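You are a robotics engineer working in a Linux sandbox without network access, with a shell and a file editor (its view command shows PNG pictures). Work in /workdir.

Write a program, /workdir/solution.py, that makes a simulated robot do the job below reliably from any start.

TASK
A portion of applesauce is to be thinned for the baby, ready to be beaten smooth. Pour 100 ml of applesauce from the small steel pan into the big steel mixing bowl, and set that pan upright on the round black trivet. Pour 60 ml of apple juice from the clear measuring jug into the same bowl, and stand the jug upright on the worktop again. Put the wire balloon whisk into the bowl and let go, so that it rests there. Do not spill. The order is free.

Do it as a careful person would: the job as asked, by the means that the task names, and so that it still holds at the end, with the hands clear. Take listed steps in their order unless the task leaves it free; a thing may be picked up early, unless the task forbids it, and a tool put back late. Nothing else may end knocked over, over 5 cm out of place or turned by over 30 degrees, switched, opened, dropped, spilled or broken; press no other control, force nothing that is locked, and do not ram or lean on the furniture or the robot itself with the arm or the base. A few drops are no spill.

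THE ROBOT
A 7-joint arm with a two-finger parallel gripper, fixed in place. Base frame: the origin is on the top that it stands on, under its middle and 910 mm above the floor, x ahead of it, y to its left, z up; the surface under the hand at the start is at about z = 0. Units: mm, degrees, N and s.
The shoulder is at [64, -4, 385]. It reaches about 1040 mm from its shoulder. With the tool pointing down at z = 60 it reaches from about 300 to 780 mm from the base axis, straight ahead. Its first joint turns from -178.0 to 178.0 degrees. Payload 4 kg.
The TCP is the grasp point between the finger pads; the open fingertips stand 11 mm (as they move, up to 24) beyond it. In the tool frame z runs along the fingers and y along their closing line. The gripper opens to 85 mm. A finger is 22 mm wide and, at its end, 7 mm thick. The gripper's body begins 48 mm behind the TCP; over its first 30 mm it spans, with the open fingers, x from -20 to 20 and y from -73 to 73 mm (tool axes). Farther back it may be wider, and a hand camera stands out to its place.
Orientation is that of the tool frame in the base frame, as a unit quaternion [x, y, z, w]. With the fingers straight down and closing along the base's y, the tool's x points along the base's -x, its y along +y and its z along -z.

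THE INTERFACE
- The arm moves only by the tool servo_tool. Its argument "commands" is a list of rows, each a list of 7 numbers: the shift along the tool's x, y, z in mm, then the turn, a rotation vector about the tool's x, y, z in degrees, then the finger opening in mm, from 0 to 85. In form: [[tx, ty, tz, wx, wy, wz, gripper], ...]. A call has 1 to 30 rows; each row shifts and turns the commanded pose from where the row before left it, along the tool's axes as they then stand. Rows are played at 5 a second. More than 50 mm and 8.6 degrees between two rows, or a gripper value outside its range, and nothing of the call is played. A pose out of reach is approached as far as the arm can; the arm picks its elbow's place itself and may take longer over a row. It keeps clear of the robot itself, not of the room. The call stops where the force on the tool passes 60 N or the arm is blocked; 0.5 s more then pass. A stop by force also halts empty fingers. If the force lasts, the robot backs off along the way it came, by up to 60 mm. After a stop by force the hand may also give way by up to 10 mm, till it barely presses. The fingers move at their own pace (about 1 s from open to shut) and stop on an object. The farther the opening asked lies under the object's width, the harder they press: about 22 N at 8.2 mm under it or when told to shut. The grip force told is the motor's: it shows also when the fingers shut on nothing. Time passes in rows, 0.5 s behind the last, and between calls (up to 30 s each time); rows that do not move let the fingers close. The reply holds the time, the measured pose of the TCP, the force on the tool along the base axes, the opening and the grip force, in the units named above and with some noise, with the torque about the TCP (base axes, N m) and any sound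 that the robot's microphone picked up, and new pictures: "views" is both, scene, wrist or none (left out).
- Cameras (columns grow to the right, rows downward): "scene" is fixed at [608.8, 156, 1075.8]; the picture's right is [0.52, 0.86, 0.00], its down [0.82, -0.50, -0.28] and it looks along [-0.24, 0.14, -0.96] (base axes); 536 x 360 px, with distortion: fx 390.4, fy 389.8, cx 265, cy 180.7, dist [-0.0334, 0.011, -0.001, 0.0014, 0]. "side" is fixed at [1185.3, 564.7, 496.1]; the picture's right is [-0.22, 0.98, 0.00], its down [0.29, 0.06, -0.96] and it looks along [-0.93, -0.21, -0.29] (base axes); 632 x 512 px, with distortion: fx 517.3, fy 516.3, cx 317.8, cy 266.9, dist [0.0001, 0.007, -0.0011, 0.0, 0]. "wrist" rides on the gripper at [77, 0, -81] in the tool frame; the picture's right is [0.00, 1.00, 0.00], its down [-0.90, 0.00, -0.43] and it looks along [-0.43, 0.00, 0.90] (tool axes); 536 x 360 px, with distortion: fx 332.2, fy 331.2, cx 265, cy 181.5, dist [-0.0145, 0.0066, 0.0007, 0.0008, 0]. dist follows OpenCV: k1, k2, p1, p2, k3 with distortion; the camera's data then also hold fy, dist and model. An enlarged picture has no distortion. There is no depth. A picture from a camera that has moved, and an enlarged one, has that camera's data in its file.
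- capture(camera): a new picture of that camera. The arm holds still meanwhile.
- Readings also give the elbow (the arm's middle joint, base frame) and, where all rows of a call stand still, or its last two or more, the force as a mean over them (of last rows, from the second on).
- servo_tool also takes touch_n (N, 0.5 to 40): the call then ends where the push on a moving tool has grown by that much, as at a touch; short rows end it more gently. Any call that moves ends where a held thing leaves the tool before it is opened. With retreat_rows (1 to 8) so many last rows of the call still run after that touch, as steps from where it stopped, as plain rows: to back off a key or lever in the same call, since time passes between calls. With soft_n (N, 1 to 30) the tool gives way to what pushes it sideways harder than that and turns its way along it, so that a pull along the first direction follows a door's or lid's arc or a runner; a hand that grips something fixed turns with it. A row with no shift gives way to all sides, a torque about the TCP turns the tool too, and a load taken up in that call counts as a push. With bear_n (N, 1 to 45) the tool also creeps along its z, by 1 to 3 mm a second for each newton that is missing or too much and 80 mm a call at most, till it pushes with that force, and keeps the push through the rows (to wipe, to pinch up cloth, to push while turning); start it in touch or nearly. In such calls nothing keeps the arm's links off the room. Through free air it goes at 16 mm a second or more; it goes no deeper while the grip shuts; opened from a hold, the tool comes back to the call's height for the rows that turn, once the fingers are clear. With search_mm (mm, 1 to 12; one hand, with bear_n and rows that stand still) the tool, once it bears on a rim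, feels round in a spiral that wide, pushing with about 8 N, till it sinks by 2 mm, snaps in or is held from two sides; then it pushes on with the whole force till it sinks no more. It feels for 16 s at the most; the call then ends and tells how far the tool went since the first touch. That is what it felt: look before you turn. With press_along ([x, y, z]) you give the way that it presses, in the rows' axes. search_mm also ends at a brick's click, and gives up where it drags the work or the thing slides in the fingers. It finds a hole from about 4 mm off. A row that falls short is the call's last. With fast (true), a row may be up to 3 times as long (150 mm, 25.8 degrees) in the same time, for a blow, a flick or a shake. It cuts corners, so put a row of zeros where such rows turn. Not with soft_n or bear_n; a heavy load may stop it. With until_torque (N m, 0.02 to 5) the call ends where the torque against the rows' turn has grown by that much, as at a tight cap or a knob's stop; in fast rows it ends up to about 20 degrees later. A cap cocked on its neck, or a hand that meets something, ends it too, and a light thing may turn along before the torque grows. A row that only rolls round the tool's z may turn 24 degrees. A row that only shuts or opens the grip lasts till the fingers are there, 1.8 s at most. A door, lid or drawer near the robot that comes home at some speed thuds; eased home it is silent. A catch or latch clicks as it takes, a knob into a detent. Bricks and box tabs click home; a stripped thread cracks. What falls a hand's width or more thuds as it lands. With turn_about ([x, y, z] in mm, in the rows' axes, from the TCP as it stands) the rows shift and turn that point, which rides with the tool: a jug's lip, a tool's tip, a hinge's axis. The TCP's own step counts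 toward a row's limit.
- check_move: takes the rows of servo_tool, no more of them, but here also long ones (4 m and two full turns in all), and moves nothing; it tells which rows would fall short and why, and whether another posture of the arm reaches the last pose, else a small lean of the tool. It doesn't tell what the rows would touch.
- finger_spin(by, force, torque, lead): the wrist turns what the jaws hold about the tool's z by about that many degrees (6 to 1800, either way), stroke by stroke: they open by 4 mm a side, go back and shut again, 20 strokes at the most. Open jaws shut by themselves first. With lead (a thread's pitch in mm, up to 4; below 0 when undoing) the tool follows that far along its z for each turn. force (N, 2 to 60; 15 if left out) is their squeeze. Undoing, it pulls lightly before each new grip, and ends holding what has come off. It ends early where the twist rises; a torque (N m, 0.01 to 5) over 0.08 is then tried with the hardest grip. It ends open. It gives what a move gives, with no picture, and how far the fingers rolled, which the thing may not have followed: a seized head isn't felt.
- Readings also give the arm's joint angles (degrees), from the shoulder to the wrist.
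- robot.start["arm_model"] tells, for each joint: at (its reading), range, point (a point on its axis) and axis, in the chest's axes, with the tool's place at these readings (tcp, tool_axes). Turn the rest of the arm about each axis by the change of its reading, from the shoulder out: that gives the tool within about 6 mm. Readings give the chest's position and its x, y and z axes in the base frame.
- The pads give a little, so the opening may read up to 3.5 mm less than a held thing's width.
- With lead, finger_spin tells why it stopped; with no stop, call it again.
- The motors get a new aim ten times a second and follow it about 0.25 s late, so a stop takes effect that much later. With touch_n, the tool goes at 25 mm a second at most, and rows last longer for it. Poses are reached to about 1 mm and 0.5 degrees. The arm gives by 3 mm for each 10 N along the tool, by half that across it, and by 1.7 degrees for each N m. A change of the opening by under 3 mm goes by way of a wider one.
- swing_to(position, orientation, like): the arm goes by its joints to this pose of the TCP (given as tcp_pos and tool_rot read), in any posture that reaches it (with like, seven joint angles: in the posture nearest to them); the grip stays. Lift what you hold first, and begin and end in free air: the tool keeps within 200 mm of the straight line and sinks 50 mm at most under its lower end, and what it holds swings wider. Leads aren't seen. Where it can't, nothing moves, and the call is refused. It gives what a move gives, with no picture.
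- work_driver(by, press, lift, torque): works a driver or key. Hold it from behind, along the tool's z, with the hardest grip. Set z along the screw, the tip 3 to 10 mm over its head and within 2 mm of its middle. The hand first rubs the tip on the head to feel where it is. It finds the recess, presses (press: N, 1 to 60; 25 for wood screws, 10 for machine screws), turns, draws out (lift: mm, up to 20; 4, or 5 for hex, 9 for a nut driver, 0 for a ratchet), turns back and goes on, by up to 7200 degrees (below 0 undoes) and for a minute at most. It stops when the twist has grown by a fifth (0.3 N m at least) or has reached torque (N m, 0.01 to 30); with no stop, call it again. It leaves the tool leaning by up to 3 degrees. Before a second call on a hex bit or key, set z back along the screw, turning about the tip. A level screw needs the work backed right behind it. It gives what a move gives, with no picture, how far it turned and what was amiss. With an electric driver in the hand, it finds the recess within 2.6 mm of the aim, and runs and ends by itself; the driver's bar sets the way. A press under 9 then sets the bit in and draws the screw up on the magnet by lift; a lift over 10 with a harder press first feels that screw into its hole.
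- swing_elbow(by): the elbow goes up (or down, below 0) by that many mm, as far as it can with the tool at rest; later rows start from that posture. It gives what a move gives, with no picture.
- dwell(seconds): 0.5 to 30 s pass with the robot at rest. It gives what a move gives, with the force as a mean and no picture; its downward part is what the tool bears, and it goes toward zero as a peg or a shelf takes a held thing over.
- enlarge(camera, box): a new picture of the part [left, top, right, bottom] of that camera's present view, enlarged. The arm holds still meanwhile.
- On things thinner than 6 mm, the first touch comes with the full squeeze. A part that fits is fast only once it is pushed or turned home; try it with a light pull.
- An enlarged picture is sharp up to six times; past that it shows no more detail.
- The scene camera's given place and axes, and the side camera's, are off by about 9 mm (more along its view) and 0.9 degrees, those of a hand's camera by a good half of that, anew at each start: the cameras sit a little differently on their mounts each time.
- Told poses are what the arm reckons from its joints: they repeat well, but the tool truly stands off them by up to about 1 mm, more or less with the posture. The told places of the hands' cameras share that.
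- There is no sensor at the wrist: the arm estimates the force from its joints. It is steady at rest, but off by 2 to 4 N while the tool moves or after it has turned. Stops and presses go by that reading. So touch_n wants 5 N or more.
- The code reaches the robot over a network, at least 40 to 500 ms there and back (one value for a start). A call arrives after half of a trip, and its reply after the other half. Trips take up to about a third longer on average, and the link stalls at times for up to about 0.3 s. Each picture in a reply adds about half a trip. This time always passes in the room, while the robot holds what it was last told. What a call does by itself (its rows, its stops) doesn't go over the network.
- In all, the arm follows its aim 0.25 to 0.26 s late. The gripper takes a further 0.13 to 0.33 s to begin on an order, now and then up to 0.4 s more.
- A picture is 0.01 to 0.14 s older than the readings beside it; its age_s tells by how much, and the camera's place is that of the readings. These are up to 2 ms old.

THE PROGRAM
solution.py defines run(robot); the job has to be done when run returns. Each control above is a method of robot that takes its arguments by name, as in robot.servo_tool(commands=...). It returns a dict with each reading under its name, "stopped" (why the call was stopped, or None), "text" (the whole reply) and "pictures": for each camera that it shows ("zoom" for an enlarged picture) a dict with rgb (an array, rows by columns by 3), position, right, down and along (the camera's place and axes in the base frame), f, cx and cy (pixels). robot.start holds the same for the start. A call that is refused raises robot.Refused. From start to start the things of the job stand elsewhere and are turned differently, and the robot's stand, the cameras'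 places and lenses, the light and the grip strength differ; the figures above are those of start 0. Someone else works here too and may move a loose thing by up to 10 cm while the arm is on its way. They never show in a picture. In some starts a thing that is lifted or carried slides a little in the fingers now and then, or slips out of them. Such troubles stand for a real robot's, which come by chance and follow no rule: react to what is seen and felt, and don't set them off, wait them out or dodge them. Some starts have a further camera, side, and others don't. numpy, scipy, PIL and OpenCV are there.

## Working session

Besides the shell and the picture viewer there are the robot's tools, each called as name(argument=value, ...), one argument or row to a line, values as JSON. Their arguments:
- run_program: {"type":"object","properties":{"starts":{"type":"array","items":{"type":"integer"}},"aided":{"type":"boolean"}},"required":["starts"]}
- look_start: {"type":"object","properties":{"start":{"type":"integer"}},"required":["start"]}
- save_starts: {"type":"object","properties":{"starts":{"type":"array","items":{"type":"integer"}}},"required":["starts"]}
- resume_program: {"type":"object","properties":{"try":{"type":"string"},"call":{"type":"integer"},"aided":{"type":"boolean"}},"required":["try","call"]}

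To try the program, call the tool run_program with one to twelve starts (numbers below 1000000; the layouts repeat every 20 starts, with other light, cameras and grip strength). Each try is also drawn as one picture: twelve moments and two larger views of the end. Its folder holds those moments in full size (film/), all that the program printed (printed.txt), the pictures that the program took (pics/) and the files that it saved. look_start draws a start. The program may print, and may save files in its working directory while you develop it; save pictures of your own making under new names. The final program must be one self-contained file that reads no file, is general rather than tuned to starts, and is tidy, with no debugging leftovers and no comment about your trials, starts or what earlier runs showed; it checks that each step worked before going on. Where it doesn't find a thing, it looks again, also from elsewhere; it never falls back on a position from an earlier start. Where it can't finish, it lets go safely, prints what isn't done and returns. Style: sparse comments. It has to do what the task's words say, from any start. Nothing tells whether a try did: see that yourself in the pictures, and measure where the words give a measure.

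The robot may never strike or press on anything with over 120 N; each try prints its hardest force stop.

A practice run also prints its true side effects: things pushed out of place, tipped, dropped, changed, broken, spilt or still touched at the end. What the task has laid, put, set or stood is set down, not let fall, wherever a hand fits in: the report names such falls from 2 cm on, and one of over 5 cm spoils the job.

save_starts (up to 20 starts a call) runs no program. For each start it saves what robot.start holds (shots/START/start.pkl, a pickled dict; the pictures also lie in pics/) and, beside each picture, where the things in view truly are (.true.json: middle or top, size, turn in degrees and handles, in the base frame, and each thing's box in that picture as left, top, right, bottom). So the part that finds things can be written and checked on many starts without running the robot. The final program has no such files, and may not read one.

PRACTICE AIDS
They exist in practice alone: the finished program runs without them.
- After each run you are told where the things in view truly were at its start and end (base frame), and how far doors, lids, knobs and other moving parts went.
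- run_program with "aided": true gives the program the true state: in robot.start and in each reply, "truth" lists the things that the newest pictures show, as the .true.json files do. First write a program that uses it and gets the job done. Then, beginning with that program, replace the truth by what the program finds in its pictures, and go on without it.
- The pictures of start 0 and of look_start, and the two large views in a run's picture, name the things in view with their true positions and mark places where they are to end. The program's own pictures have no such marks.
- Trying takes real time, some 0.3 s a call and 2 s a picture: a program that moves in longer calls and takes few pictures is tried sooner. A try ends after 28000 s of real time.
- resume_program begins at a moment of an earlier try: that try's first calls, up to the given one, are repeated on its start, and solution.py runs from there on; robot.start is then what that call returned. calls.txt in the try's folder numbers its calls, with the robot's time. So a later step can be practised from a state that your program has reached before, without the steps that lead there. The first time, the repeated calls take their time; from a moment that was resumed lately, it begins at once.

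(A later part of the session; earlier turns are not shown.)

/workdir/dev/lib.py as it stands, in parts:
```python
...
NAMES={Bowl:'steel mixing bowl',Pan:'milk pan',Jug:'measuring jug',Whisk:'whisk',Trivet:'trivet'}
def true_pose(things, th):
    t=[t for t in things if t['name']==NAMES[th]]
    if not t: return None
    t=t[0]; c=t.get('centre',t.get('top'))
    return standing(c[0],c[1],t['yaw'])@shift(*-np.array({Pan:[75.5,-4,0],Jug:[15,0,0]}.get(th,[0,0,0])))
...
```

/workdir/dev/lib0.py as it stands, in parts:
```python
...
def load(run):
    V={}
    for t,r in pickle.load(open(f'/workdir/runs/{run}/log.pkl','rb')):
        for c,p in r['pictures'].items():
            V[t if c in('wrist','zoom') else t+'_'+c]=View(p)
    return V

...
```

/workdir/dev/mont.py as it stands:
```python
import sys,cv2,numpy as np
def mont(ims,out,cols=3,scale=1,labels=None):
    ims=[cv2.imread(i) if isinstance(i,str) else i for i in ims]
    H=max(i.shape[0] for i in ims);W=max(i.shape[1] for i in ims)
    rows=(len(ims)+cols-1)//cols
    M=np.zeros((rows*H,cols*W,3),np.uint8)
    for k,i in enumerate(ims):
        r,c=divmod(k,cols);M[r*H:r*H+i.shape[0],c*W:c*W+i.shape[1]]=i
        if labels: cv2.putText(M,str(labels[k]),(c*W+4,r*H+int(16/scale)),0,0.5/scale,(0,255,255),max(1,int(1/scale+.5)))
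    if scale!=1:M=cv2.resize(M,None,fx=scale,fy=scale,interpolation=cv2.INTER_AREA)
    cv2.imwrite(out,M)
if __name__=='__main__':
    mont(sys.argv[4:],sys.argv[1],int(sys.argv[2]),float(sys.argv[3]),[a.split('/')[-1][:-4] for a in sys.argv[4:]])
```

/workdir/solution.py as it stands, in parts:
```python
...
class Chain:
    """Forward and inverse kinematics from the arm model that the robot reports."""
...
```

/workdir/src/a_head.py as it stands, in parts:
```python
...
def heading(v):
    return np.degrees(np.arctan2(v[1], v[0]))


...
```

```bash
cd /workdir && cat src/f_job.py; cat dev/sim.py dev/lib.py
```

```text
# ---------------------------------------------------------------- the job

def tipping(vessel, tilt):
    """The vessel tipped toward its spout, with the lip at the origin."""
    return turn(np.cross(Z, unit(vessel.lip * (1, 1, 0))), tilt) @ shift(*-vessel.lip)


def kept_at(vessel, tilt):
    """What the vessel holds, level with its lip, at that tilt."""
    up = tipping(vessel, tilt)[2, :3]
    brink = unit(vessel.lip * (1, 1, 0)) * (vessel.hollow.radius + vessel.hollow.slope * vessel.height) + vessel.height * Z
    return vessel.hollow.volume(up, up @ brink)


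def tilt_keeping(vessel, volume):
    return brentq(lambda tilt: kept_at(vessel, tilt) - max(volume, 1), 0, 90)


def raised(T, height):
    return shift(z=max(0, height - T[2, 3])) @ T


class Job:
    CARRY_HEIGHT = 170
    JUICE_REST = 56

    def __init__(self, robot):
        self.robot = robot
        self.arm = Arm(robot)
        self.sight = Sight(robot, self.arm)
        self.places = self.sight.places
        self.taken_from, self.release_opening = None, 85
        self.sauce_in_bowl, self.sauce_tilt = 0.0, None
        self.juice_before, self.juice_left = None, None

    def approach(self, tool):
        ready = tool @ shift(z=-90)
        return [self.arm.upright(tool), raised(ready, 200), ready, tool]

    def take(self, thing, grip):
        arm = self.arm
        arm.opening = 85
        arm.travel(self.approach(self.places[thing] @ grip.tool)[:-1], self.sight.posts(thing))
        T = thing.recheck(self.sight.look(), self.places[thing])
        if T is None:
            raise Trouble(f"the {thing.name} is no longer where it was")
        self.places[thing] = T
        arm.opening = grip.opening
        arm.move(T @ grip.tool @ shift(z=-50), speed=12)
        if arm.move(T @ grip.tool, speed=10, touch_n=15)["stopped"]:
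            raise Trouble(f"the fingers met something on their way to the {thing.name}")
        arm.fingers(0)
        if not grip.gaps[0] < arm.gap < grip.gaps[1]:
            arm.fingers(grip.opening)
            raise Trouble(f"the fingers missed the {thing.name}")
        arm.held, arm.grip = thing, inv(T) @ arm.tool
        self.taken_from, self.release_opening = T, grip.opening

    def lift(self):
        self.arm.move(shift(z=30) @ self.arm.pose, speed=8)
        self.check_hold()
        self.arm.move(raised(self.taken_from, self.CARRY_HEIGHT), speed=22, rate=3)

    def check_hold(self):
        if self.arm.held is Pan:
            self.sight.held_pan()
        elif self.arm.held is Jug:
            self.sight.held_jug(self.juice_left)

    def carry(self, *route):
        self.arm.travel(route, self.sight.posts(self.arm.held), speed=26, rate=6)

    def set_down(self, T):
        self.arm.move(shift(z=14) @ T, speed=15, rate=3)
        self.arm.move(shift(z=-2) @ T, speed=4, touch_n=10)
        if self.arm.pose[2, 3] > T[2, 3] + 6:
            self.arm.move(shift(z=-2) @ T, speed=4, touch_n=8)
        self.let_go()

    def let_go(self):
        arm = self.arm
        self.places[arm.held] = arm.pose
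        arm.held, arm.grip = None, np.eye(4)
        arm.fingers(self.release_opening)
        self.withdraw()

    def withdraw(self):
        arm = self.arm
        if arm.tool[2, 3] < 200:
            back = arm.tool @ shift(z=-70)
            arm.play(arm.path(arm.tool, back, 15, 8) + arm.path(back, raised(back, 230), 40, 8))

    def over_bowl(self, vessel, yaw, tilt):
        """The vessel's pose for pouring; the lip comes down as the foot swings clear of the bowl's rim."""
        x, y, _ = self.places[Bowl][:3, 3]
        ahead = vessel.lip_ahead * unit(vessel.lip * (1, 1, 0))
        return standing(x, y, yaw, np.interp(tilt, *vessel.lip_heights)) @ shift(*ahead) @ tipping(vessel, tilt)

    def tilting(self, vessel, yaw, first, last, rate):
        return [self.over_bowl(vessel, yaw, t) for t in np.linspace(first, last, int(abs(last - first) / rate) + 2)[1:]]

    def bring_to_bowl(self, vessel, most):
        """Carry the vessel upright over the bowl, from a side that lets it tip that far; gives its yaw."""
        yaws = np.arange(-180, 180, 10)
        routes = [[raised(self.over_bowl(vessel, yaw, 0), self.CARRY_HEIGHT)]
                  + [self.over_bowl(vessel, yaw, tilt) for tilt in (0, most / 2, most)] for yaw in yaws]
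        cost = self.arm.costs(routes, self.sight.posts(vessel))
        cost = cost + 0.2 * (np.roll(cost, 1) + np.roll(cost, -1)).clip(0, 30)
        if cost.min() >= Arm.BLOCKED:
            raise Trouble(f"the arm cannot tip the {vessel.name} over the bowl")
        self.carry(routes[cost.argmin()][0])
        return yaws[cost.argmin()]

    def arrive(self, target, bring):
        """Bring the held thing over a target until the target is seen to be still there."""
        for _ in range(4):
            result = bring()
            moved = self.sight.watch(target)
            if moved is None:
                self.carry(raised(self.taken_from, self.CARRY_HEIGHT))
                if self.sight.watch(target) == 0:
                    return bring()
            elif moved < 6:
                return result
        raise Trouble(f"the {target.name} is not seen where it should be")

    # ---- applesauce

    def room_for(self, thing, T):
        x, radius, low, _ = np.transpose(thing.posts)
        side, above = gap_to_posts(apply(T, np.c_[x, 0 * x, low]), self.sight.posts(thing))
        return np.maximum(side - radius[:, None], above).min()

    def swivel(self, angle):
        """The pan's poses as it turns where it stands, edged outward if its handle has to pass the robot's stand."""
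        T = self.places[Pan]
        out = T[:3, 3] - self.arm.base
        turned = np.array([T @ turn(Z, angle * k) for k in np.linspace(0, 1, 13)])
        ends = np.linalg.norm(apply(turned, [222 * X])[:, 0] - self.arm.base, axis=1)
        pushes = np.maximum.accumulate(min(ends[0], 250) - ends)
        return np.array([shift(*push * unit(out)) @ step for push, step in zip(pushes.clip(0), turned)])

    def turn_pan(self, way):
        routes = [self.approach(way[0] @ grip.tool) + list(way[3::3] @ grip.tool) for grip in PAN_PINCH]
        self.take(Pan, PAN_PINCH[self.arm.choose(routes, self.sight.posts(Pan))])
        way = [self.arm.pose, *way[1:]]
        shares = np.linspace(0, 1, int(apart(way[1], way[2])[1] / 3.5) + 2)[1:]
        self.arm.play([T for a, b in zip(way, way[1:]) for T in between(a, b, spin_between(a, b), shares)])
        self.let_go()

    def take_pan(self):
        for _ in range(3):
            self.sight.find(Pan)
            least = min(10, self.room_for(Pan, self.places[Pan]) - 1)
            bearing = heading(self.places[Bowl][:3, 3] - self.arm.base)
            options, routes = [], []
            for angle in range(-180, 181, 15):
                way = self.swivel(angle)
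                if all(self.room_for(Pan, T) > least for T in way):
                    for yaw in (bearing - 75, bearing - 95):
                        onward = [raised(T, self.CARRY_HEIGHT) for T in (way[-1], self.over_bowl(Pan, yaw, 0))]
                        routes.append(self.approach(way[-1] @ PAN_GRIP.tool) + [T @ PAN_GRIP.tool for T in onward])
                        options.append((angle, way))
            dislike = [14 * (angle != 0) + abs(angle) / 20 + apart(way[0], way[-1])[0] / 6 for angle, way in options]
            angle, way = options[self.arm.choose(routes, self.sight.posts(Pan), dislike)]
            if angle == 0:
                self.sight.calibrate_scene()
                self.take(Pan, PAN_GRIP)
                return self.lift()
            self.turn_pan(way)
        raise Trouble("the pan's handle stays out of reach")

    def sauce_bout(self, yaw, tilt):
        arm = self.arm
        arm.move(self.over_bowl(Pan, yaw, 0), speed=20, rate=3)
        arm.play(self.tilting(Pan, yaw, 0, 30, 5))
        self.check_hold()
        arm.move(self.over_bowl(Pan, yaw, 30), speed=20, rate=3)
        arm.play(self.tilting(Pan, yaw, 30, tilt, 2))
        arm.play([arm.pose] * 20 + self.tilting(Pan, yaw, tilt, 30, 5))
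        arm.play(self.tilting(Pan, yaw, 30, 0, 5))

    def measure_sauce(self, yaw):
        self.arm.move(self.over_bowl(Pan, yaw, 0) @ shift(-60, 75, 10), speed=20, rate=3)
        area = self.sight.heap()
        return 100 * (area / 7850) ** 1.25

    def pour_sauce(self):
        for _ in range(7):
            yaw = self.arrive(Bowl, lambda: self.bring_to_bowl(Pan, 68))
            missing = SAUCE_ML - self.sauce_in_bowl
            self.sauce_tilt = 52 if self.sauce_tilt is None else self.sauce_tilt + min(missing / 6.5, 6)
            self.sauce_bout(yaw, self.sauce_tilt)
            self.sauce_in_bowl = self.measure_sauce(yaw)
            print(f"applesauce in the bowl: {self.sauce_in_bowl:.0f} ml")
            if self.sauce_in_bowl > SAUCE_ML - 4:
                return
        raise Trouble("too little applesauce came out")

    def bring_to_trivet(self):
        x, y, _ = self.places[Trivet][:3, 3]
        poses = [standing(x, y, yaw, Trivet.height) for yaw in range(-180, 180, 8)]
        routes = [[raised(T, self.CARRY_HEIGHT), T] for T in poses]
        jug = self.places.get(Jug, np.eye(4))[:2, 3]
        dislike = [max(0, 400 - np.linalg.norm(apply(T, 220 * X)[:2] - jug)) / 20 for T in poses]
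        best = self.arm.choose(routes, self.sight.posts(Pan, Trivet), dislike)
        self.carry(routes[best][0])
        return poses[best]

    def applesauce(self):
        self.sight.find(Bowl)
        self.take_pan()
        if self.sauce_in_bowl <= SAUCE_ML - 4:
            self.pour_sauce()
        self.arm.move(raised(self.arm.pose, self.CARRY_HEIGHT), speed=20)
        T = self.arrive(Trivet, self.bring_to_trivet)
        self.arm.move(shift(z=40) @ T, speed=22)
        self.check_hold()
        self.set_down(T)
        if Pan.recheck(self.sight.look(), T) is None:
            raise Trouble("the pan is not seen standing on the trivet")

    # ---- apple juice

    def jug_spots(self):
        """Free places for the jug, among the job's other things and so on the same stretch of worktop."""
        hull = cv2.convexHull(np.float32([T[:2, 3] for T in self.places.values()]))
        jug, bowl = self.places[Jug][:3, 3], self.places[Bowl][:3, 3]
        spots = level_grid(jug, 20, 15).reshape(-1, 3)
        spots = spots[[cv2.pointPolygonTest(hull, (float(x), float(y)), True) > 0 for x, y, _ in spots]]
        room = gap_to_posts(spots, self.sight.posts(Jug))[0].min(1) - Jug.radius
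        cost = (np.linalg.norm(spots - bowl, axis=1) + 0.4 * np.linalg.norm(spots - jug, axis=1) + 3 * (45 - room).clip(0)
                + (np.linalg.norm(spots - self.arm.base, axis=1) - 680).clip(0))
        return [spots[k] for k in np.argsort(cost) if room[k] > 15][:1] + [jug]

    def turn_jug(self, spot, wanted):
        """Pinch the jug by its rim and move it, just clear of the worktop, so that its handle comes within reach."""
        T, posts = self.places[Jug], self.sight.posts(Jug)
        now = heading(T[:, 0])
        reach = self.arm.costs([self.approach(T @ grip.tool) for grip in JUG_PINCH], posts)
        short = wrap(wanted - now)
        angles = [full - np.copysign(less, full) for full in (short, short - np.copysign(360, short))
                  for less in (0, 20, 40, 60, 90, 120) if less <= abs(full) + 20 and abs(full) - less < 170]
        options = []
        for angle in angles:
            way = between(T, standing(*spot[:2], now + angle), angle, np.linspace(0, 1, 10))
            if min(self.room_for(Jug, step) for step in way) >= min(8, self.room_for(Jug, T) - 1):
                options += [(grip, angle, way) for grip, cost in zip(JUG_PINCH, reach) if cost < Arm.BLOCKED]
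        if not options:
            return False
        cost = self.arm.costs([self.approach(T @ grip.tool) + list(way[3::3] @ grip.tool) for grip, _, way in options], posts)
        cost += [(wrap(now + angle - wanted) / 25) ** 2 + 5 * (1 + grip.tool[2, 2]) for grip, angle, _ in options]
        if cost.min() >= Arm.BLOCKED:
            return False
        grip, angle, way = options[cost.argmin()]
        self.take(Jug, grip)
        self.arm.move(shift(z=14) @ self.arm.pose, speed=5)
        self.arm.move(shift(z=14) @ way[-1], speed=14, rate=5, spin=angle)
        self.set_down(way[-1])
        return True

    def take_jug(self):
        for attempt in range(5):
            view = self.sight.find(Jug)
            T = self.places[Jug]
            if self.juice_left is None:
                self.juice_left = juice_standing(view, T)
            tool = T @ JUG_GRIP.tool
            cost = self.arm.costs([self.approach(tool) + [shift(z=40) @ tool]], self.sight.posts(Jug))
            if cost[0] < 8 + 8 * attempt:
                self.take(Jug, JUG_GRIP)
                self.arm.move(shift(z=30) @ self.arm.pose, speed=8)
                return self.check_hold()
            if not any(self.turn_jug(spot, heading(self.arm.base - spot)) for spot in self.jug_spots()):
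                break
        raise Trouble("the jug's handle stays out of reach")

    def hoisted(self, T):
        """The jug at carrying height, drawn in as far as the arm needs to get it there."""
        wrist = apply(T @ self.arm.grip, -310 * Z) * (1, 1, 0) - self.arm.base
        return shift(*-unit(wrist) * max(0, np.linalg.norm(wrist) - 665)) @ raised(T, self.CARRY_HEIGHT)

    def pour_juice(self):
        arm, rest = self.arm, self.JUICE_REST
        yaw = self.arrive(Bowl, lambda: self.bring_to_bowl(Jug, 84))
        arm.move(self.over_bowl(Jug, yaw, 0), speed=20, rate=3)
        arm.play(self.tilting(Jug, yaw, 0, rest - 15, 4))
        self.check_hold()
        arm.play(arm.path(arm.pose, self.over_bowl(Jug, yaw, rest), 10, 2) + [self.over_bowl(Jug, yaw, rest)] * 6)
        self.juice_left = self.sight.held_jug(self.juice_left, measure=True)
        self.juice_before = self.juice_before or self.juice_left
        goal, lead = self.juice_before - JUICE_ML, -1.5
        for _ in range(10):
            missing = self.juice_left - goal
            if missing < 2.5:
                break
            tilt = tilt_keeping(Jug, self.juice_left - (0.6 * missing if missing > 20 else missing)) + lead
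            arm.move(self.over_bowl(Jug, yaw, rest), speed=10, rate=2)
            arm.play(self.tilting(Jug, yaw, rest, tilt - 6, 2) + self.tilting(Jug, yaw, tilt - 6, tilt, 0.8))
            arm.play([arm.pose] * 15 + self.tilting(Jug, yaw, tilt, rest + 3, 3) + self.tilting(Jug, yaw, rest + 3, rest, 1.2))
            arm.play([arm.pose] * 5)
            before, self.juice_left = self.juice_left, self.sight.held_jug(kept_at(Jug, tilt - lead), measure=True)
            print(f"apple juice in the bowl: {self.juice_before - self.juice_left:.0f} ml")
            lead = tilt - tilt_keeping(Jug, self.juice_left) + 0.3 * (before - self.juice_left < 1.5)
        arm.play(self.tilting(Jug, yaw, rest, 0, 4))
        if self.juice_left - goal > 6:
            raise Trouble("too little apple juice came out")

    def apple_juice(self):
        self.sight.find(Bowl)
        self.take_jug()
        self.arm.move(self.hoisted(self.taken_from), speed=22, rate=3)
        self.pour_juice()
        self.check_hold()
        poses = [standing(*spot[:2], yaw) for spot in self.jug_spots() for yaw in range(-180, 180, 12)]
        routes = [[self.hoisted(T), shift(z=40) @ T, T] for T in poses]
        best = self.arm.choose(routes, self.sight.posts(Jug), 30 * (np.arange(len(poses)) // 30))
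        self.carry(*routes[best][:2])
        self.check_hold()
        self.set_down(poses[best])
        self.sight.find(Jug)

    # ---- whisk

    def in_bowl(self, yaw):
        """The whisk leaning in the bowl, with its handle on the rim."""
        x, y, _ = self.places[Bowl][:3, 3]
        return standing(x, y, yaw) @ shift(-119, 0, 134) @ turn(Y, 35) @ shift(80, 0, -14.5)

    def bring_whisk(self):
        poses = [self.in_bowl(yaw) for yaw in range(-180, 180, 15)]
        routes = [[shift(z=130) @ T, T] for T in poses]
        best = self.arm.choose(routes, self.sight.posts(Whisk, Bowl))
        self.carry(routes[best][0])
        return poses[best]

    def whisk(self):
        self.sight.find(Bowl)
        self.sight.find(Whisk)
        T = self.places[Whisk]
        options = [(grip, self.in_bowl(heading(T[:, 0]) + angle)) for grip in WHISK_GRIPS for angle in (-90, -45, 0, 45, 90)]
        routes = [self.approach(T @ grip.tool) + [raised(T, self.CARRY_HEIGHT) @ grip.tool, shift(z=130) @ goal @ grip.tool]
                  for grip, goal in options]
        self.take(Whisk, options[self.arm.choose(routes, self.sight.posts(Whisk))][0])
        self.lift()
        self.set_down(self.arrive(Bowl, self.bring_whisk))

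    # ---- the whole

    def recover(self):
        """Put back whatever is held and clear the hand."""
        arm = self.arm
        if not arm.held:
            return self.withdraw()
        if arm.pose[2, 3] < 45:
            return self.set_down(standing(*arm.pose[:2, 3], heading(arm.pose[:, 0])))
        level = standing(*arm.pose[:2, 3], spin_between(np.eye(4), arm.pose), max(arm.pose[2, 3], self.CARRY_HEIGHT))
        arm.move(level, speed=20, rate=4)
        self.carry(self.hoisted(self.taken_from), shift(z=40) @ self.taken_from)
        self.set_down(self.taken_from)

    def attempt(self, step, tries=5):
        for _ in range(tries):
            try:
                self.arm.raise_elbow()
                step()
                return True
            except (Trouble, self.robot.Refused) as trouble:
                print(f"{step.__name__}: {trouble}")
                self.recover()
                if isinstance(trouble, Lost):
                    break
        return False

    def run(self):
        self.sight.survey()
        if not self.attempt(self.sight.calibrate_wrist):
            return print("Not done: anything")
        for step in (self.applesauce, self.apple_juice, self.whisk):
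            if not self.attempt(step):
                print(f"Not done: {step.__name__}")


def juice_standing(view, T):
    """The volume of juice in the standing jug, from the height of its edge."""
    def fit(z):
        return support([(view, [apply(T, Jug.hollow.shore(Z, z)[0])])])

    heights = np.arange(13, 80, 0.5)
    return Jug.hollow.volume(Z, heights[ndimage.gaussian_filter1d([fit(z) for z in heights], 3).argmax()])


def run(robot):
    Job(robot).run()
# kinematic stand-in for the robot, with perception replaced by the truth
from lib import *
import io,contextlib
class Fake:
    class Refused(Exception): pass
    def __init__(s,st,W):
        s.start=st; s.ch=Chain(st); s.q=np.array(st['joint angles'],float)[None]; p,R,_,_=s.ch.forward(s.q); s.T=shift(*p[0]); s.T[:3,:3]=R[0]; s.t=0; s.gap=85; s.want=21; s.slack=99; s.Q=[]
    def rep(s):
        p,R,_,_=s.ch.forward(s.q)
        return {'tcp_pos':p[0],'tool_rot':Rot.from_matrix(R[0]).as_quat(),'joint angles':s.q[0],'finger_gap':s.gap,'stopped':None}
    def servo_tool(s,commands,**k):
        for r in commands:
            assert np.linalg.norm(r[:3])<=50 and np.linalg.norm(r[3:6])<=8.6, r
            s.T=s.T@nudge(np.array(r)); s.q,m,_=s.ch.inverse(s.q,s.T[None]); s.gap=r[6] or s.want; s.Q.append(s.q[0])
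        s.t+=len(commands)/5+.8
        return s.rep()
    def swing_elbow(s,by):
        for _ in range(40):
            q=s.q.copy(); q[0,2]-=np.clip(q[0,2],-6,6); n,m,P=s.ch.inverse(q,s.T[None])
            if m[0]<1.5: s.q=n
        return s.rep()
def simulate(st,W,verbose=False):
    r=Fake(st,W); j=Job(r); S=j.sight; notes=[]
    S.survey=lambda:S.places.update(W)
    def find(th): S.aim(apply(S.places[th],th.middle),th.elevation,420); S.places[th][2,3]=0
    S.find=find
    def calibrate_wrist():
        find(Trivet); t=W[Trivet][:3,3]; S.aim(t,78,320,0,0); S.aim(t+130*toward(heading(t-j.arm.base)-90),72,520,0,110)
    S.calibrate_wrist=calibrate_wrist
    S.calibrate_scene=S.look=S.held_pan=lambda *a:None
    S.watch=lambda th:0.; S.held_jug=lambda v,measure=False:v; S.heap=lambda:8000
    for th in NAMES: th.recheck=staticmethod(lambda v,T:T)
    import lib; lib.juice_standing=lambda v,T:150
    take=j.take
    def take2(th,g):
        r.want=np.mean(g.gaps); take(th,g); notes.append(f"{th.name[0].upper()}{np.degrees(np.arcsin(-g.tool[2,2])):.0f}@{heading(j.arm.pose[:,0]):.0f}"+(str(j.arm.q.round().astype(int)) if verbose else ''))
    j.take=take2
    lg=j.let_go
    def lg2(): notes.append(f"put{j.arm.pose[:2,3].round().astype(int) if j.arm.held is Jug else ''}@{heading(j.arm.pose[:,0]):.0f}"+(str(j.arm.q.round().astype(int)) if verbose else '')); lg()
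    j.let_go=lg2
    bb=j.bring_to_bowl
    def bb2(v,m): y=bb(v,m); notes.append(f'pour{y}'); return y
    j.bring_to_bowl=bb2
    o=io.StringIO()
    with contextlib.redirect_stdout(o):
        try: j.run()
        except Trouble as e: print('CRASH',e)
    bad=[l for l in o.getvalue().split('\n') if l and 'in the bowl:' not in l and not l.startswith('Done')]
    return f"{r.t:.0f}s J3max{np.abs(r.Q)[100:,2].max():.0f} "+' '.join(notes),bad
def layout(s):
    st=pickle.load(open(f'../shots/{s%20}/start.pkl','rb')); tr=json.load(open(f'../shots/{s%20}/pics/000_scene.true.json'))['things']
    return st,{th:true_pose(tr,th) for th in NAMES}
if __name__=='__main__':
    for s in (map(int,sys.argv[1:]) if sys.argv[1:] else range(20)):
        t=time.time(); print(s,*simulate(*layout(s),len(sys.argv)>1),round(time.time()-t))
import glob,pickle,time,sys,json
sys.path.insert(0,'/workdir/dev')
for _f in sorted(glob.glob('/workdir/src/[a-y]_*.py')): exec(compile(open(_f).read(),_f,'exec'))
from mont import mont
np.set_printoptions(precision=2, suppress=True, linewidth=200)
NAMES={Bowl:'steel mixing bowl',Pan:'milk pan',Jug:'measuring jug',Whisk:'whisk',Trivet:'trivet'}
def true_pose(things, th):
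    t=[t for t in things if t['name']==NAMES[th]]
    if not t: return None
    t=t[0]; c=t.get('centre',t.get('top'))
    return standing(c[0],c[1],t['yaw'])@shift(*-np.array({Pan:[75.5,-4,0],Jug:[15,0,0]}.get(th,[0,0,0])))
def log(run): return pickle.load(open(f'/workdir/runs/{run}/log.pkl','rb'))
def err(T,G,th):
    return np.r_[T[:2,3]-G[:2,3], 0 if th.round else wrap(heading(T[:,0])-heading(G[:,0]))]
def overlay(v,curves,up=1,col=(0,255,0),im=None):
    if im is None: im=cv2.resize(np.ascontiguousarray(v.rgb[...,::-1]).astype(np.uint8),None,fx=up,fy=up,interpolation=cv2.INTER_CUBIC)
    for c in curves:
        for u in ((v.project(c)+.5)*up-.5):
            if 0<=u[0]<im.shape[1]-1 and 0<=u[1]<im.shape[0]-1: cv2.circle(im,(int(round(u[0])),int(round(u[1]))),1,col,-1)
    return im
def ov(v,th,T,**k): return overlay(v,[apply(T,c) for c in th.outline(apply(inv(T),v.eye))],**k)
```

View /workdir/start0/pics/000_scene.png

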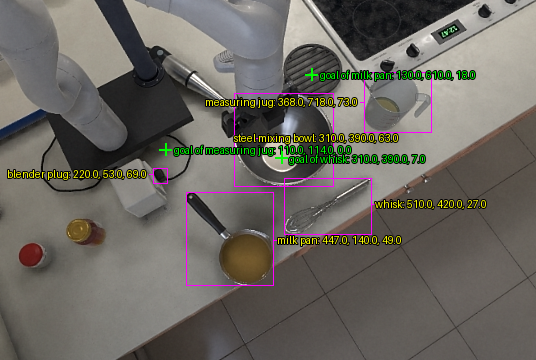

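View /workdir/start0/pics/000_side.png

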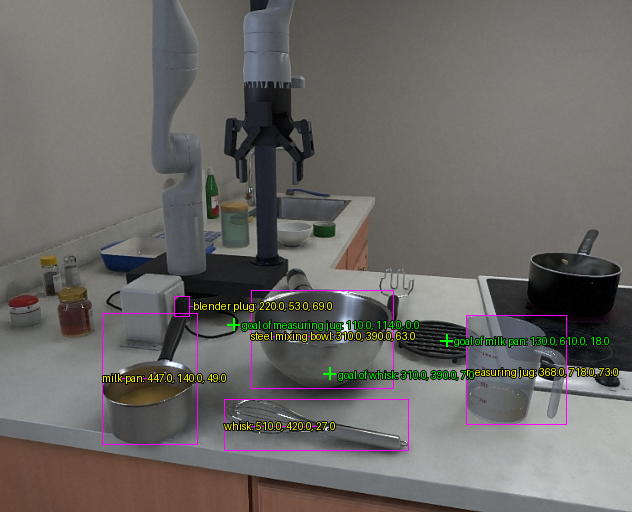

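```bash
cd /workdir && cat solution.py | tail -80; cat dev/show.py dev/mont.py; ls runs/009_start21 runs/009_start21/*; nproc; cd dev; python3 - <<'E'
from lib import *
for s in range(20):
    st=pickle.load(open(f'../shots/{s}/start.pkl','rb')); tr=json.load(open(f'../shots/{s}/pics/000_scene.true.json'))['things']
    W={th:true_pose(tr,th) for th in NAMES}
    b=Chain(st).point[0]
    print(s,b[:2].round(),' '.join(f"{th.name[:3]}({T[0,3]:.0f},{T[1,3]:.0f},{heading(T[:,0]):.0f})" for th,T in W.items() if T is not None), list(st['pictures']))
E
```

```text
    R = Rot.from_matrix(C @ mount[1].T).as_matrix()
    return np.array(target) - dist*a - R @ mount[0], R

def swing(a, ch, p, R):
    q0 = np.array(a.last['joint angles'])
    rng = np.random.default_rng(0)
    seeds = np.clip(np.array([40,40,0,70,0,50,0]) + rng.normal(size=(150,7))*[30,20,30,20,90,60,100], ch.lo, ch.hi)
    q, miss = ch.inverse(seeds, p, R)
    P = ch.forward(q)[2]
    cost = np.abs(q-q0).sum(1)*0.3 - P[:,3,2] + 1e4*(miss>1) + 1e3*(q[:,1]<0)
    i = cost.argmin()
    if miss[i] > 1:
        print('no ik', p); return False
    try:
        a.last = a.r.swing_to(position=list(map(float,p)), orientation=list(map(float,Rot.from_matrix(R).as_quat())), like=list(map(float,q[i])))
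    except a.r.Refused as e:
        print('refused', e); return False
    print('swing', q[i].round(), a.last['joint angles'], a.last['time'], a.last['stopped'], (p-a.last['tcp_pos']).round(1))
    a.sync()
    return True

def tell(tag, r, name):
    t = [t for t in r.get('truth', []) if t['name'] == name]
    print(tag, r['time'], r['tcp_pos'], 'F', r.get('mean force', r['ft_force']), 'T', r['torque'], 'gap', r['finger_gap'], r['grip_force'], r['joint angles'], r['stopped'],
          [{k:v for k,v in x.items() if k not in ('name','size','box')} for x in t], [l for l in r['text'].split('\n') if l.split(':')[0] not in ('time','tcp_pos','tool_rot','ft_force','mean force','torque','finger_gap','grip_force','joint angles','elbow','chest position','chest axes',"joints allow a turn about the tool's z of")])

def frame(z, y):
    z = unit(z); y = unit(y); return np.array([np.cross(y,z), y, z]).T

def zoom_at(robot, cam, pic, p, half):
    v = View(pic); u = v.project(np.array(p,float)); h = half*v.f[0]/((np.array(p)-v.eye)@v.axes[:,2])
    box = [max(0,u[0]-h),max(0,u[1]-h),min(v.size[0],u[0]+h),min(v.size[1],u[1]+h)]
    return robot.enlarge(camera=cam, box=[float(b) for b in box])

def truth(r, n):
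    t = [t for t in r['truth'] if t['name']==n][0]
    R = rot([0,0,1], t['yaw'])
    off = {'milk pan':[75.5,-4,0],'measuring jug':[15,0,0]}.get(n,[0,0,0])
    c = np.array(t.get('centre', t.get('top'))) - R@off; c[2]=0
    return c, R

def about(a, point, axis, deg, step, still=0, **kw):
    n = int(np.ceil(abs(deg)/step)); rows=[]; T = rot(axis, deg/n)
    for i in range(n):
        p = point + T@(a.p-point)
        rows.append([*map(float,a.R.T@(p-a.p)), *map(float,a.R.T@unit(axis)*deg/n), a.g])
        a.p, a.R = p, T@a.R
    rows += [[0]*6+[a.g]]*still
    for i in range(0,len(rows),30):
        a.last = a.r.servo_tool(commands=rows[i:i+30], **(kw if i+30>=len(rows) else {}))
    return a.last
import time, sys
def run(robot):
    sys.stdout = open('out.txt','w')
    a = Arm(robot); ch = Chain(robot.start); a.keep('start', robot.start); m = cam_mount(robot.start)
    n='measuring jug'
    G1=lambda p: rot([0,1,0],90-p) @ frame([0,0,-1],[0,1,0])
    G5=lambda p: rot([1,0,0],90-p) @ frame([0,0,-1],[1,0,0])
    Z=rot([0,0,1],-38)
    def st(r):
        return [(k['tilt'],k['foot_top_z'][0]) for k in r['truth'] if k['name']==n]
    for i,(tag,Rl,loc,op) in enumerate([('E2',G1(80),[73,0,124],45),('E3',G1(70),[77,0,125],45),('G5',G5(90),[79.5,0,124],65),('G5p',G5(55),[79.5,0,122],65),('G3',G5(30),[96.5,-5,92],30),('RIM',Z@G5(45),Z@[58,0,130],30)]):
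        c, Rp = truth(a.last, n)
        R = Rp @ Rl; p = c + Rp @ loc
        if i==0:
            if not swing(a, ch, p-R[:,2]*130, R): break
        a.move(p-R[:,2]*70, R, g=op); r0=st(a.move(p, v=20))
        r=a.move(g=0, still=2); f=r['grip_force']; r1=st(r)
        a.move(g=max(0,r['finger_gap']-8.2*16/f), still=3)
        r=a.keep(tag,a.move(p+[0,0,50], v=8, still=8, views='wrist'))
        print(tag,f,r['grip_force'],r['finger_gap'],r0,r1,st(r), (p+[0,0,50]-r['tcp_pos']).round(), end=' ')
        if tag!='RIM' and st(r)[0][0]<15:
            q=p+[0,0,100]-unit([*c[:2],0])*110
            a.move(p+[0,0,170], v=20);a.move(q+[0,0,70], v=20)
            r=a.keep(tag+'t',a.move(R=rot(-Rp[:,1],45)@R, w=5, still=4, views='wrist')); print(st(r), np.degrees((Rot.from_quat(r['tool_rot'])*Rot.from_matrix(R).inv()).magnitude()).round(), end=' ')
            a.sync(); a.move(q+[0,0,70],R=R,w=6); r=a.move(p+[0,0,170], v=20); print(st(r), end=' ')
        print()
        a.move(p+[0,0,30], v=20); a.move(p, v=8); a.move(g=op, still=1); a.move(p-R[:,2]*70, views='wrist')
        a.save()
    sys.stdout.close()
import sys,pickle,numpy as np
from mont import mont
ims=[];lab=[]
for a in sys.argv[4:]:
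    run,tags=a.split(':')
    L=pickle.load(open(f'/workdir/runs/{run}/log.pkl','rb'))
    for t in tags.split(','):
        for k,r in L:
            if k==t:
                for c,p in r['pictures'].items(): ims.append(np.ascontiguousarray(p['rgb'][...,::-1]));lab.append(run[4:]+' '+t)
mont(ims,sys.argv[1],int(sys.argv[2]),float(sys.argv[3]),lab)
import sys,cv2,numpy as np
def mont(ims,out,cols=3,scale=1,labels=None):
    ims=[cv2.imread(i) if isinstance(i,str) else i for i in ims]
    H=max(i.shape[0] for i in ims);W=max(i.shape[1] for i in ims)
    rows=(len(ims)+cols-1)//cols
    M=np.zeros((rows*H,cols*W,3),np.uint8)
    for k,i in enumerate(ims):
        r,c=divmod(k,cols);M[r*H:r*H+i.shape[0],c*W:c*W+i.shape[1]]=i
        if labels: cv2.putText(M,str(labels[k]),(c*W+4,r*H+int(16/scale)),0,0.5/scale,(0,255,255),max(1,int(1/scale+.5)))
    if scale!=1:M=cv2.resize(M,None,fx=scale,fy=scale,interpolation=cv2.INTER_AREA)
    cv2.imwrite(out,M)
if __name__=='__main__':
    mont(sys.argv[4:],sys.argv[1],int(sys.argv[2]),float(sys.argv[3]),[a.split('/')[-1][:-4] for a in sys.argv[4:]])
runs/009_start21/calls.txt
runs/009_start21/film.png
runs/009_start21/log.pkl
runs/009_start21/out.txt
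runs/009_start21/printed.txt
runs/009_start21/solution.py

runs/009_start21:
calls.txt
film
film.png
log.pkl
out.txt
pics
printed.txt
solution.py

runs/009_start21/film:
00_0s.png
01_13s.png
02_25s.png
03_37s.png
04_51s.png
05_66s.png
06_89s.png
07_100s.png
08_113s.png
09_126s.png
10_141s.png
11_154s.png

runs/009_start21/pics:
000_scene.json
000_scene.png
000_side.json
000_side.png
000_wrist.json
000_wrist.png
008_wrist.json
008_wrist.png
012_wrist.json
012_wrist.png
020_wrist.json
020_wrist.png
026_wrist.json
026_wrist.png
030_wrist.json
030_wrist.png
038_wrist.json
038_wrist.png
044_wrist.json
044_wrist.png
048_wrist.json
048_wrist.png
056_wrist.json
056_wrist.png
063_wrist.json
063_wrist.png
067_wrist.json
067_wrist.png
075_wrist.json
075_wrist.png
081_wrist.json
081_wrist.png
086_wrist.json
086_wrist.png
092_wrist.json
092_wrist.png
097_wrist.json
097_wrist.png
2
0 [60. -0.] mix(310,390,-90) pan(521,153,-167) jug(359,706,52) whi(510,420,-90) tri(130,610,-90) ['scene', 'wrist', 'side']
1 [60.  0.] mix(310,390,-90) pan(358,-10,25) jug(413,705,-103) whi(503,397,-80) tri(130,610,-90) ['scene', 'wrist', 'side']
2 [60. -0.] mix(310,390,-90) pan(427,49,-103) jug(393,708,-22) whi(510,420,-90) tri(130,610,-90) ['scene', 'wrist', 'side']
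3 [60.  0.] mix(310,390,-90) pan(410,36,-49) jug(362,715,4) whi(510,420,-90) tri(130,610,-90) ['scene', 'wrist', 'side']
4 [60.  0.] mix(310,390,-90) pan(485,125,-94) jug(409,693,-91) whi(510,420,-90) tri(130,610,-90) ['scene', 'wrist', 'side']
5 [60. -0.] mix(310,390,-90) pan(397,134,-35) jug(480,671,61) whi(510,420,-90) tri(130,610,-90) ['scene', 'wrist', 'side']
6 [60. -0.] mix(310,390,-90) pan(462,104,-86) jug(474,676,155) whi(510,420,-90) tri(130,610,-90) ['scene', 'wrist', 'side']
7 [60. -0.] mix(310,390,-90) pan(490,26,172) jug(340,732,3) whi(510,420,-90) tri(130,610,-90) ['scene', 'wrist', 'side']
8 [60. -0.] mix(310,440,-90) pan(500,100,155) jug(489,773,-2) whi(510,470,-90) tri(130,660,-90) ['scene', 'wrist', 'side']
9 [60. -0.] mix(310,390,-90) pan(456,-15,79) jug(465,739,-62) whi(510,420,-90) tri(130,610,-90) ['scene', 'wrist', 'side']
10 [60. -0.] mix(310,390,-90) pan(356,156,-10) jug(370,704,46) whi(514,436,-78) tri(130,610,-90) ['scene', 'wrist', 'side']
11 [60. -0.] mix(310,390,-90) pan(371,106,-60) jug(448,737,-130) whi(536,391,-86) tri(130,610,-90) ['scene', 'wrist', 'side']
12 [60. -0.] mix(310,440,-90) pan(396,139,-39) jug(383,736,36) whi(510,470,-90) tri(130,660,-90) ['scene', 'wrist', 'side']
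13 [60. -0.] mix(310,390,-90) pan(499,97,-136) jug(424,719,-89) whi(510,420,-90) tri(210,641,-96) ['scene', 'wrist', 'side']
14 [60. -0.] mix(310,390,-90) pan(398,41,-67) jug(438,711,76) whi(510,420,-90) tri(130,610,-90) ['scene', 'wrist', 'side']
15 [60. -0.] mix(310,390,-90) pan(495,76,-101) jug(393,697,156) whi(544,502,-90) tri(130,610,-90) ['scene', 'wrist', 'side']
16 [60.  0.] mix(310,440,-90) pan(498,100,-180) jug(438,755,-111) whi(510,470,-90) tri(130,660,-90) ['scene', 'wrist', 'side']
17 [60. -0.] mix(310,390,-90) pan(435,131,-95) jug(406,680,56) whi(510,420,-90) tri(130,610,-90) ['scene', 'wrist', 'side']
18 [60. -0.] mix(310,390,-90) pan(376,100,-70) jug(408,715,-24) whi(510,420,-90) tri(130,610,-90) ['scene', 'wrist', 'side']
19 [60. -0.] mix(310,440,-90) pan(378,198,-65) jug(388,764,164) whi(510,470,-90) tri(130,660,-90) ['scene', 'wrist', 'side']
```

```bash
cd /workdir/dev && export OMP_NUM_THREADS=1 OPENBLAS_NUM_THREADS=1 && (python3 sim.py 0 1 2 3 4 5 6 7 8 9 > /tmp/a.txt & python3 sim.py 10 11 12 13 14 15 16 17 18 19 > /tmp/b.txt; wait); cat /tmp/a.txt /tmp/b.txt | sed 's/  */ /g' | cut -c1-700
```

```text
0 245s J3max112 P90@-167[ 30 46 14 121 -36 18 28] put@-92[ 5 49 0 104 0 26 82] P48@-92[-32 64 -19 98 -35 40 140] pour-30 put@-100[ 49 76 -53 131 -31 -70 57] J70@52[ 46 83 -73 33 67 67 15] put[329 631]@-73[ 62 71 -45 52 60 84 -134] J72@-73[ 26 75 -71 79 69 57 9] pour160 put[329 616]@-144[ 52 60 -44 87 71 51 -90] W78@-90[ 51 79 4 37 4 74 -141] put@-75[ 40 47 -21 107 -12 14 -116] [] 14
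1 174s J3max112 P48@25[ -7 77 -41 70 42 92 165] pour-40 put@-100[ 54 70 -45 131 -28 -65 47] J72@-103[ 36 77 -67 63 73 59 -19] pour160 put[368 615]@180[ 59 69 -46 61 65 71 -109] ['whisk: the arm finds no clear way', 'whisk: the arm finds no clear way', 'whisk: the arm finds no clear way', 'whisk: the arm finds no clear way', 'whisk: the arm finds no clear way', 'Not done: whisk'] 10
2 209s J3max112 P48@-103[-43 59 -2 115 -55 43 171] pour-20 put@-100[ 50 75 -52 131 -31 -69 56] J70@-22[ 43 84 -79 43 65 72 41] put[363 617]@-76[ 42 71 -61 75 77 54 -45] J72@-76[ 23 75 -70 78 68 57 9] pour160 put[363 603]@180[ 61 65 -37 65 58 66 -109] W78@-90[ 50 79 3 37 5 74 -141] put@-75[ 39 47 -21 107 -11 14 -117] [] 8
3 212s J3max112 P48@-49[-17 69 5 72 -24 79 165] pour-30 put@-100[ 49 76 -53 131 -31 -70 57] J70@4[ 45 85 -80 40 64 75 52] put[332 625]@-114[ 61 74 -50 48 71 72 -88] J72@-114[ 39 61 -50 92 72 43 -53] pour160 put[332 610]@-144[ 53 58 -40 88 68 48 -89] W78@-90[ 51 79 4 37 4 74 -141] put@-75[ 40 47 -21 107 -12 14 -116] [] 17
4 182s J3max112 P48@-94[-24 60 1 105 -57 50 162] pour-40 put@-100[ 49 77 -54 131 -31 -71 58] J72@-91[ 32 78 -70 62 71 61 -2] pour160 put[364 618]@180[ 61 69 -44 61 64 71 -109] W78@-90[ 51 79 4 37 4 74 -141] put@-75[ 40 47 -21 107 -12 14 -116] [] 14
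5 211s J3max112 P48@-35[ -3 69 3 71 -23 79 163] pour-30 put@-100[ 49 76 -53 131 -31 -70 57] J70@61[ 58 83 -58 21 71 71 -43] put[390 611]@-158[ 38 86 -84 35 64 94 104] J72@-158[ 53 62 -40 77 64 55 -92] pour160 put[390 596]@180[ 60 65 -35 66 57 64 -106] W78@-90[ 50 79 2 37 6 74 -142] put@-75[ 39 47 -22 107 -10 14 -118] [] 16
6 205s J3max112 P48@-86[-21 61 7 100 -52 58 164] pour-30 put@-100[ 49 76 -53 131 -31 -70 57] J70@155[ 38 83 -76 45 68 67 20] put[369 616]@-137[ 35 86 -85 46 64 89 88] J72@-137[ 45 61 -47 87 72 49 -77] pour160 put[369 601]@180[ 61 65 -38 66 59 66 -109] W78@-90[ 50 79 3 37 5 74 -141] put@-75[ 39 47 -21 107 -11 14 -117] [] 11
7 369s J3max89 P90@172[ 19 44 16 131 -61 13 45] put@97[ 48 57 46 110 -62 43 -47] P48@97[ 75 83 65 92 -36 58 -93] put@97[ 75 83 65 92 -36 58 -93] P48@97[ 50 64 16 91 25 54 -143] put@97[ 50 64 16 90 25 54 -143] P90@97[ 25 48 10 109 -18 25 -84] put@82[ 26 50 15 103 -23 29 -94] P48@82[ 51 71 31 76 2 66 -131] put@82[ 51 71 31 75 2 66 -132] P48@82[ 43 68 15 75 18 68 -143] put@82[ 43 69 15 75 18 68 -143] P48@82[ 49 70 28 75 5 66 -134] put@82[ 49 71 28 75 5 66 -134] J70@3[ 52 73 -46 47 57 55 -32] put[325 627]@-113[ 72 75 -23 32 35 92 -143] J72@-113[ 40 60 -49 92 72 42 -53] pour160 put[325 612]@-144[ 54 58 -39 88 67 48 -89] W78@-90[ 51 79 4 37 4 74 -141] put@-75[ 40 47 -21 107 -12 14 -116] ['applesau
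8 245s J3max99 P90@155[ 40 47 24 122 -52 22 2] put@-85[ -2 50 -2 102 3 28 93] P48@-85[-33 66 -17 87 -26 53 139] pour-30 put@-100[ 53 72 -49 122 -34 -60 57] J55@-2[ 48 80 -46 34 64 44 -29] put[369 668]@-75[ 73 74 -23 42 58 82 -118] J72@-75[ 29 79 -73 66 68 62 15] pour160 put[369 653]@180[ 65 72 -41 49 60 73 -102] W90@-90[ 49 76 1 43 -2 61 -138] put@-60[ 28 57 -35 102 -17 17 -90] [] 9
9 327s J3max75 P48@79[ 64 81 62 86 -32 66 -105] put@79[ 64 82 61 86 -32 66 -105] P48@79[ 41 66 15 85 18 61 -145] put@79[ 41 66 15 85 18 61 -145] P48@79[ 41 66 15 85 18 61 -145] put@79[ 41 66 15 85 18 61 -145] P48@79[ 41 66 15 85 18 61 -145] put@79[ 41 66 15 85 18 61 -145] P48@79[ 41 66 15 85 18 61 -145] put@79[ 41 66 15 85 18 61 -145] J55@-62[ 49 75 -46 51 66 36 -29] put[360 619]@-76[ 61 56 -22 88 89 26 -94] J72@-76[ 24 73 -66 78 63 53 11] pour160 put[360 604]@180[ 64 64 -32 65 54 64 -108] W78@-90[ 51 79 3 37 5 74 -141] put@-75[ 39 47 -21 107 -11 14 -117] ['applesauce: the arm cannot tip the pan over the bowl', 'applesauce: the arm cannot tip the pan over the bowl', 'applesauce: the arm cann
10 217s J3max119 P48@-10[ 11 71 2 66 -15 84 168] pour-30 put@-100[ 49 76 -53 131 -31 -70 57] J70@46[ 50 86 -76 19 64 73 34] put[325 629]@-113[ 68 78 -43 30 54 96 -147] J72@-113[ 32 76 -75 91 91 65 -58] pour160 put[325 614]@-144[ 44 71 -66 87 87 68 -94] W78@-78[ 46 80 -20 37 30 74 40] put@-45[ 27 55 -42 103 22 28 62] [] 12
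11 193s J3max112 P48@-60[-12 62 12 95 -39 66 171] pour-30 put@-100[ 49 76 -53 131 -31 -70 57] J72@-130[ 48 77 -61 49 73 64 -44] pour160 put[373 618]@180[ 59 70 -49 60 68 73 -109] W65@-86[ 18 69 -27 78 4 26 65] put@-45[ 0 83 -58 100 3 32 105] [] 7
12 211s J3max99 P48@-39[ -7 68 -1 74 -21 75 159] pour-30 put@-100[ 53 72 -49 122 -34 -60 57] J70@36[ 52 81 -53 27 52 63 4] put[338 676]@-72[ 71 75 -25 33 43 85 -120] J72@-72[ 32 78 -70 67 66 60 15] pour160 put[323 661]@-144[ 56 63 -44 77 68 55 -84] W90@-90[ 49 76 2 43 -2 61 -138] put@-60[ 28 57 -35 102 -18 17 -90] [] 11
13 208s J3max90 P90@-136[ 13 45 14 124 -39 15 79] put@-91[ 4 48 9 109 -17 24 106] P48@-91[-28 62 -1 97 -47 53 155] pour-20 put@-116[ 55 71 -47 121 -42 -66 47] J72@-89[ 43 70 -39 52 33 51 19] pour-10 put[394 599]@-60[ 28 68 -46 66 31 53 54] W90@-90[ 50 70 11 57 -12 53 51] put@-60[ 25 53 -31 110 -37 16 112] [] 8
14 213s J3max112 P48@-67[-21 64 12 89 -37 70 170] pour-30 put@-100[ 49 76 -53 131 -31 -70 57] J55@76[ 70 86 -46 17 79 68 -69] put[348 621]@-135[ 36 91 -89 34 55 95 99] J72@-135[ 48 59 -42 88 69 46 -76] pour160 put[348 606]@180[ 64 64 -33 65 55 64 -109] W78@-90[ 51 79 4 37 4 74 -141] put@-75[ 40 47 -21 107 -12 14 -116] [] 13
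15 207s J3max112 P48@-101[-29 60 4 106 -59 51 164] pour-40 put@-100[ 49 77 -54 131 -31 -71 58] J70@156[ 42 80 -73 53 69 63 9] put[348 622]@-135[ 36 86 -84 48 63 88 88] J72@-135[ 47 60 -45 88 71 48 -77] pour160 put[363 607]@180[ 62 65 -36 64 57 66 -108] W65@-90[ 35 73 -14 59 -12 33 -118] put@-45[ 3 79 -50 100 -13 33 -61] [] 10
16 215s J3max99 P90@-180[ 24 44 10 127 -37 11 19] put@-90[ -5 49 -5 106 10 25 82] P48@-90[-40 66 -24 94 -22 44 135] pour-40 put@-100[ 54 71 -48 122 -33 -59 55] J72@-111[ 47 75 -50 46 55 57 -15] pour160 put[378 665]@180[ 69 72 -30 44 49 71 -96] W90@-90[ 49 76 2 43 -2 61 -138] put@-60[ 28 57 -35 102 -18 17 -90] [] 8
17 216s J3max112 P48@-95[-29 59 -2 115 -60 43 171] pour-30 put@-100[ 49 76 -53 131 -31 -70 57] J70@56[ 40 82 -71 41 69 64 3] put[361 620]@-76[ 63 76 -45 38 58 92 -142] J72@-76[ 23 76 -71 78 69 57 9] pour160 put[361 605]@180[ 61 66 -39 65 59 67 -110] W78@-90[ 51 79 3 37 5 74 -141] put@-75[ 39 47 -21 107 -11 14 -117] [] 13
18 211s J3max112 P48@-70[-19 61 9 101 -42 60 171] pour-30 put@-100[ 49 76 -53 131 -31 -70 57] J70@-24[ 44 85 -79 37 65 73 42] put[333 625]@-114[ 57 72 -53 59 75 66 -79] J72@-114[ 38 62 -52 92 74 44 -54] pour160 put[333 610]@-144[ 52 59 -42 88 70 49 -89] W78@-90[ 51 79 4 37 4 74 -141] put@-75[ 40 47 -21 107 -12 14 -116] [] 10
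19 209s J3max99 P48@-65[-13 61 -3 103 -40 52 161] pour-30 put@-100[ 53 72 -49 122 -34 -60 57] J70@164[ 56 83 -62 25 51 69 34] put[329 674]@-132[ 47 84 -71 30 51 89 99] J72@-132[ 60 57 -26 79 49 40 -61] pour160 put[314 659]@-144[ 66 57 -23 78 48 43 -76] W90@-90[ 47 76 -6 43 6 61 -141] put@-60[ 26 58 -38 102 -6 16 -100] [] 9
```

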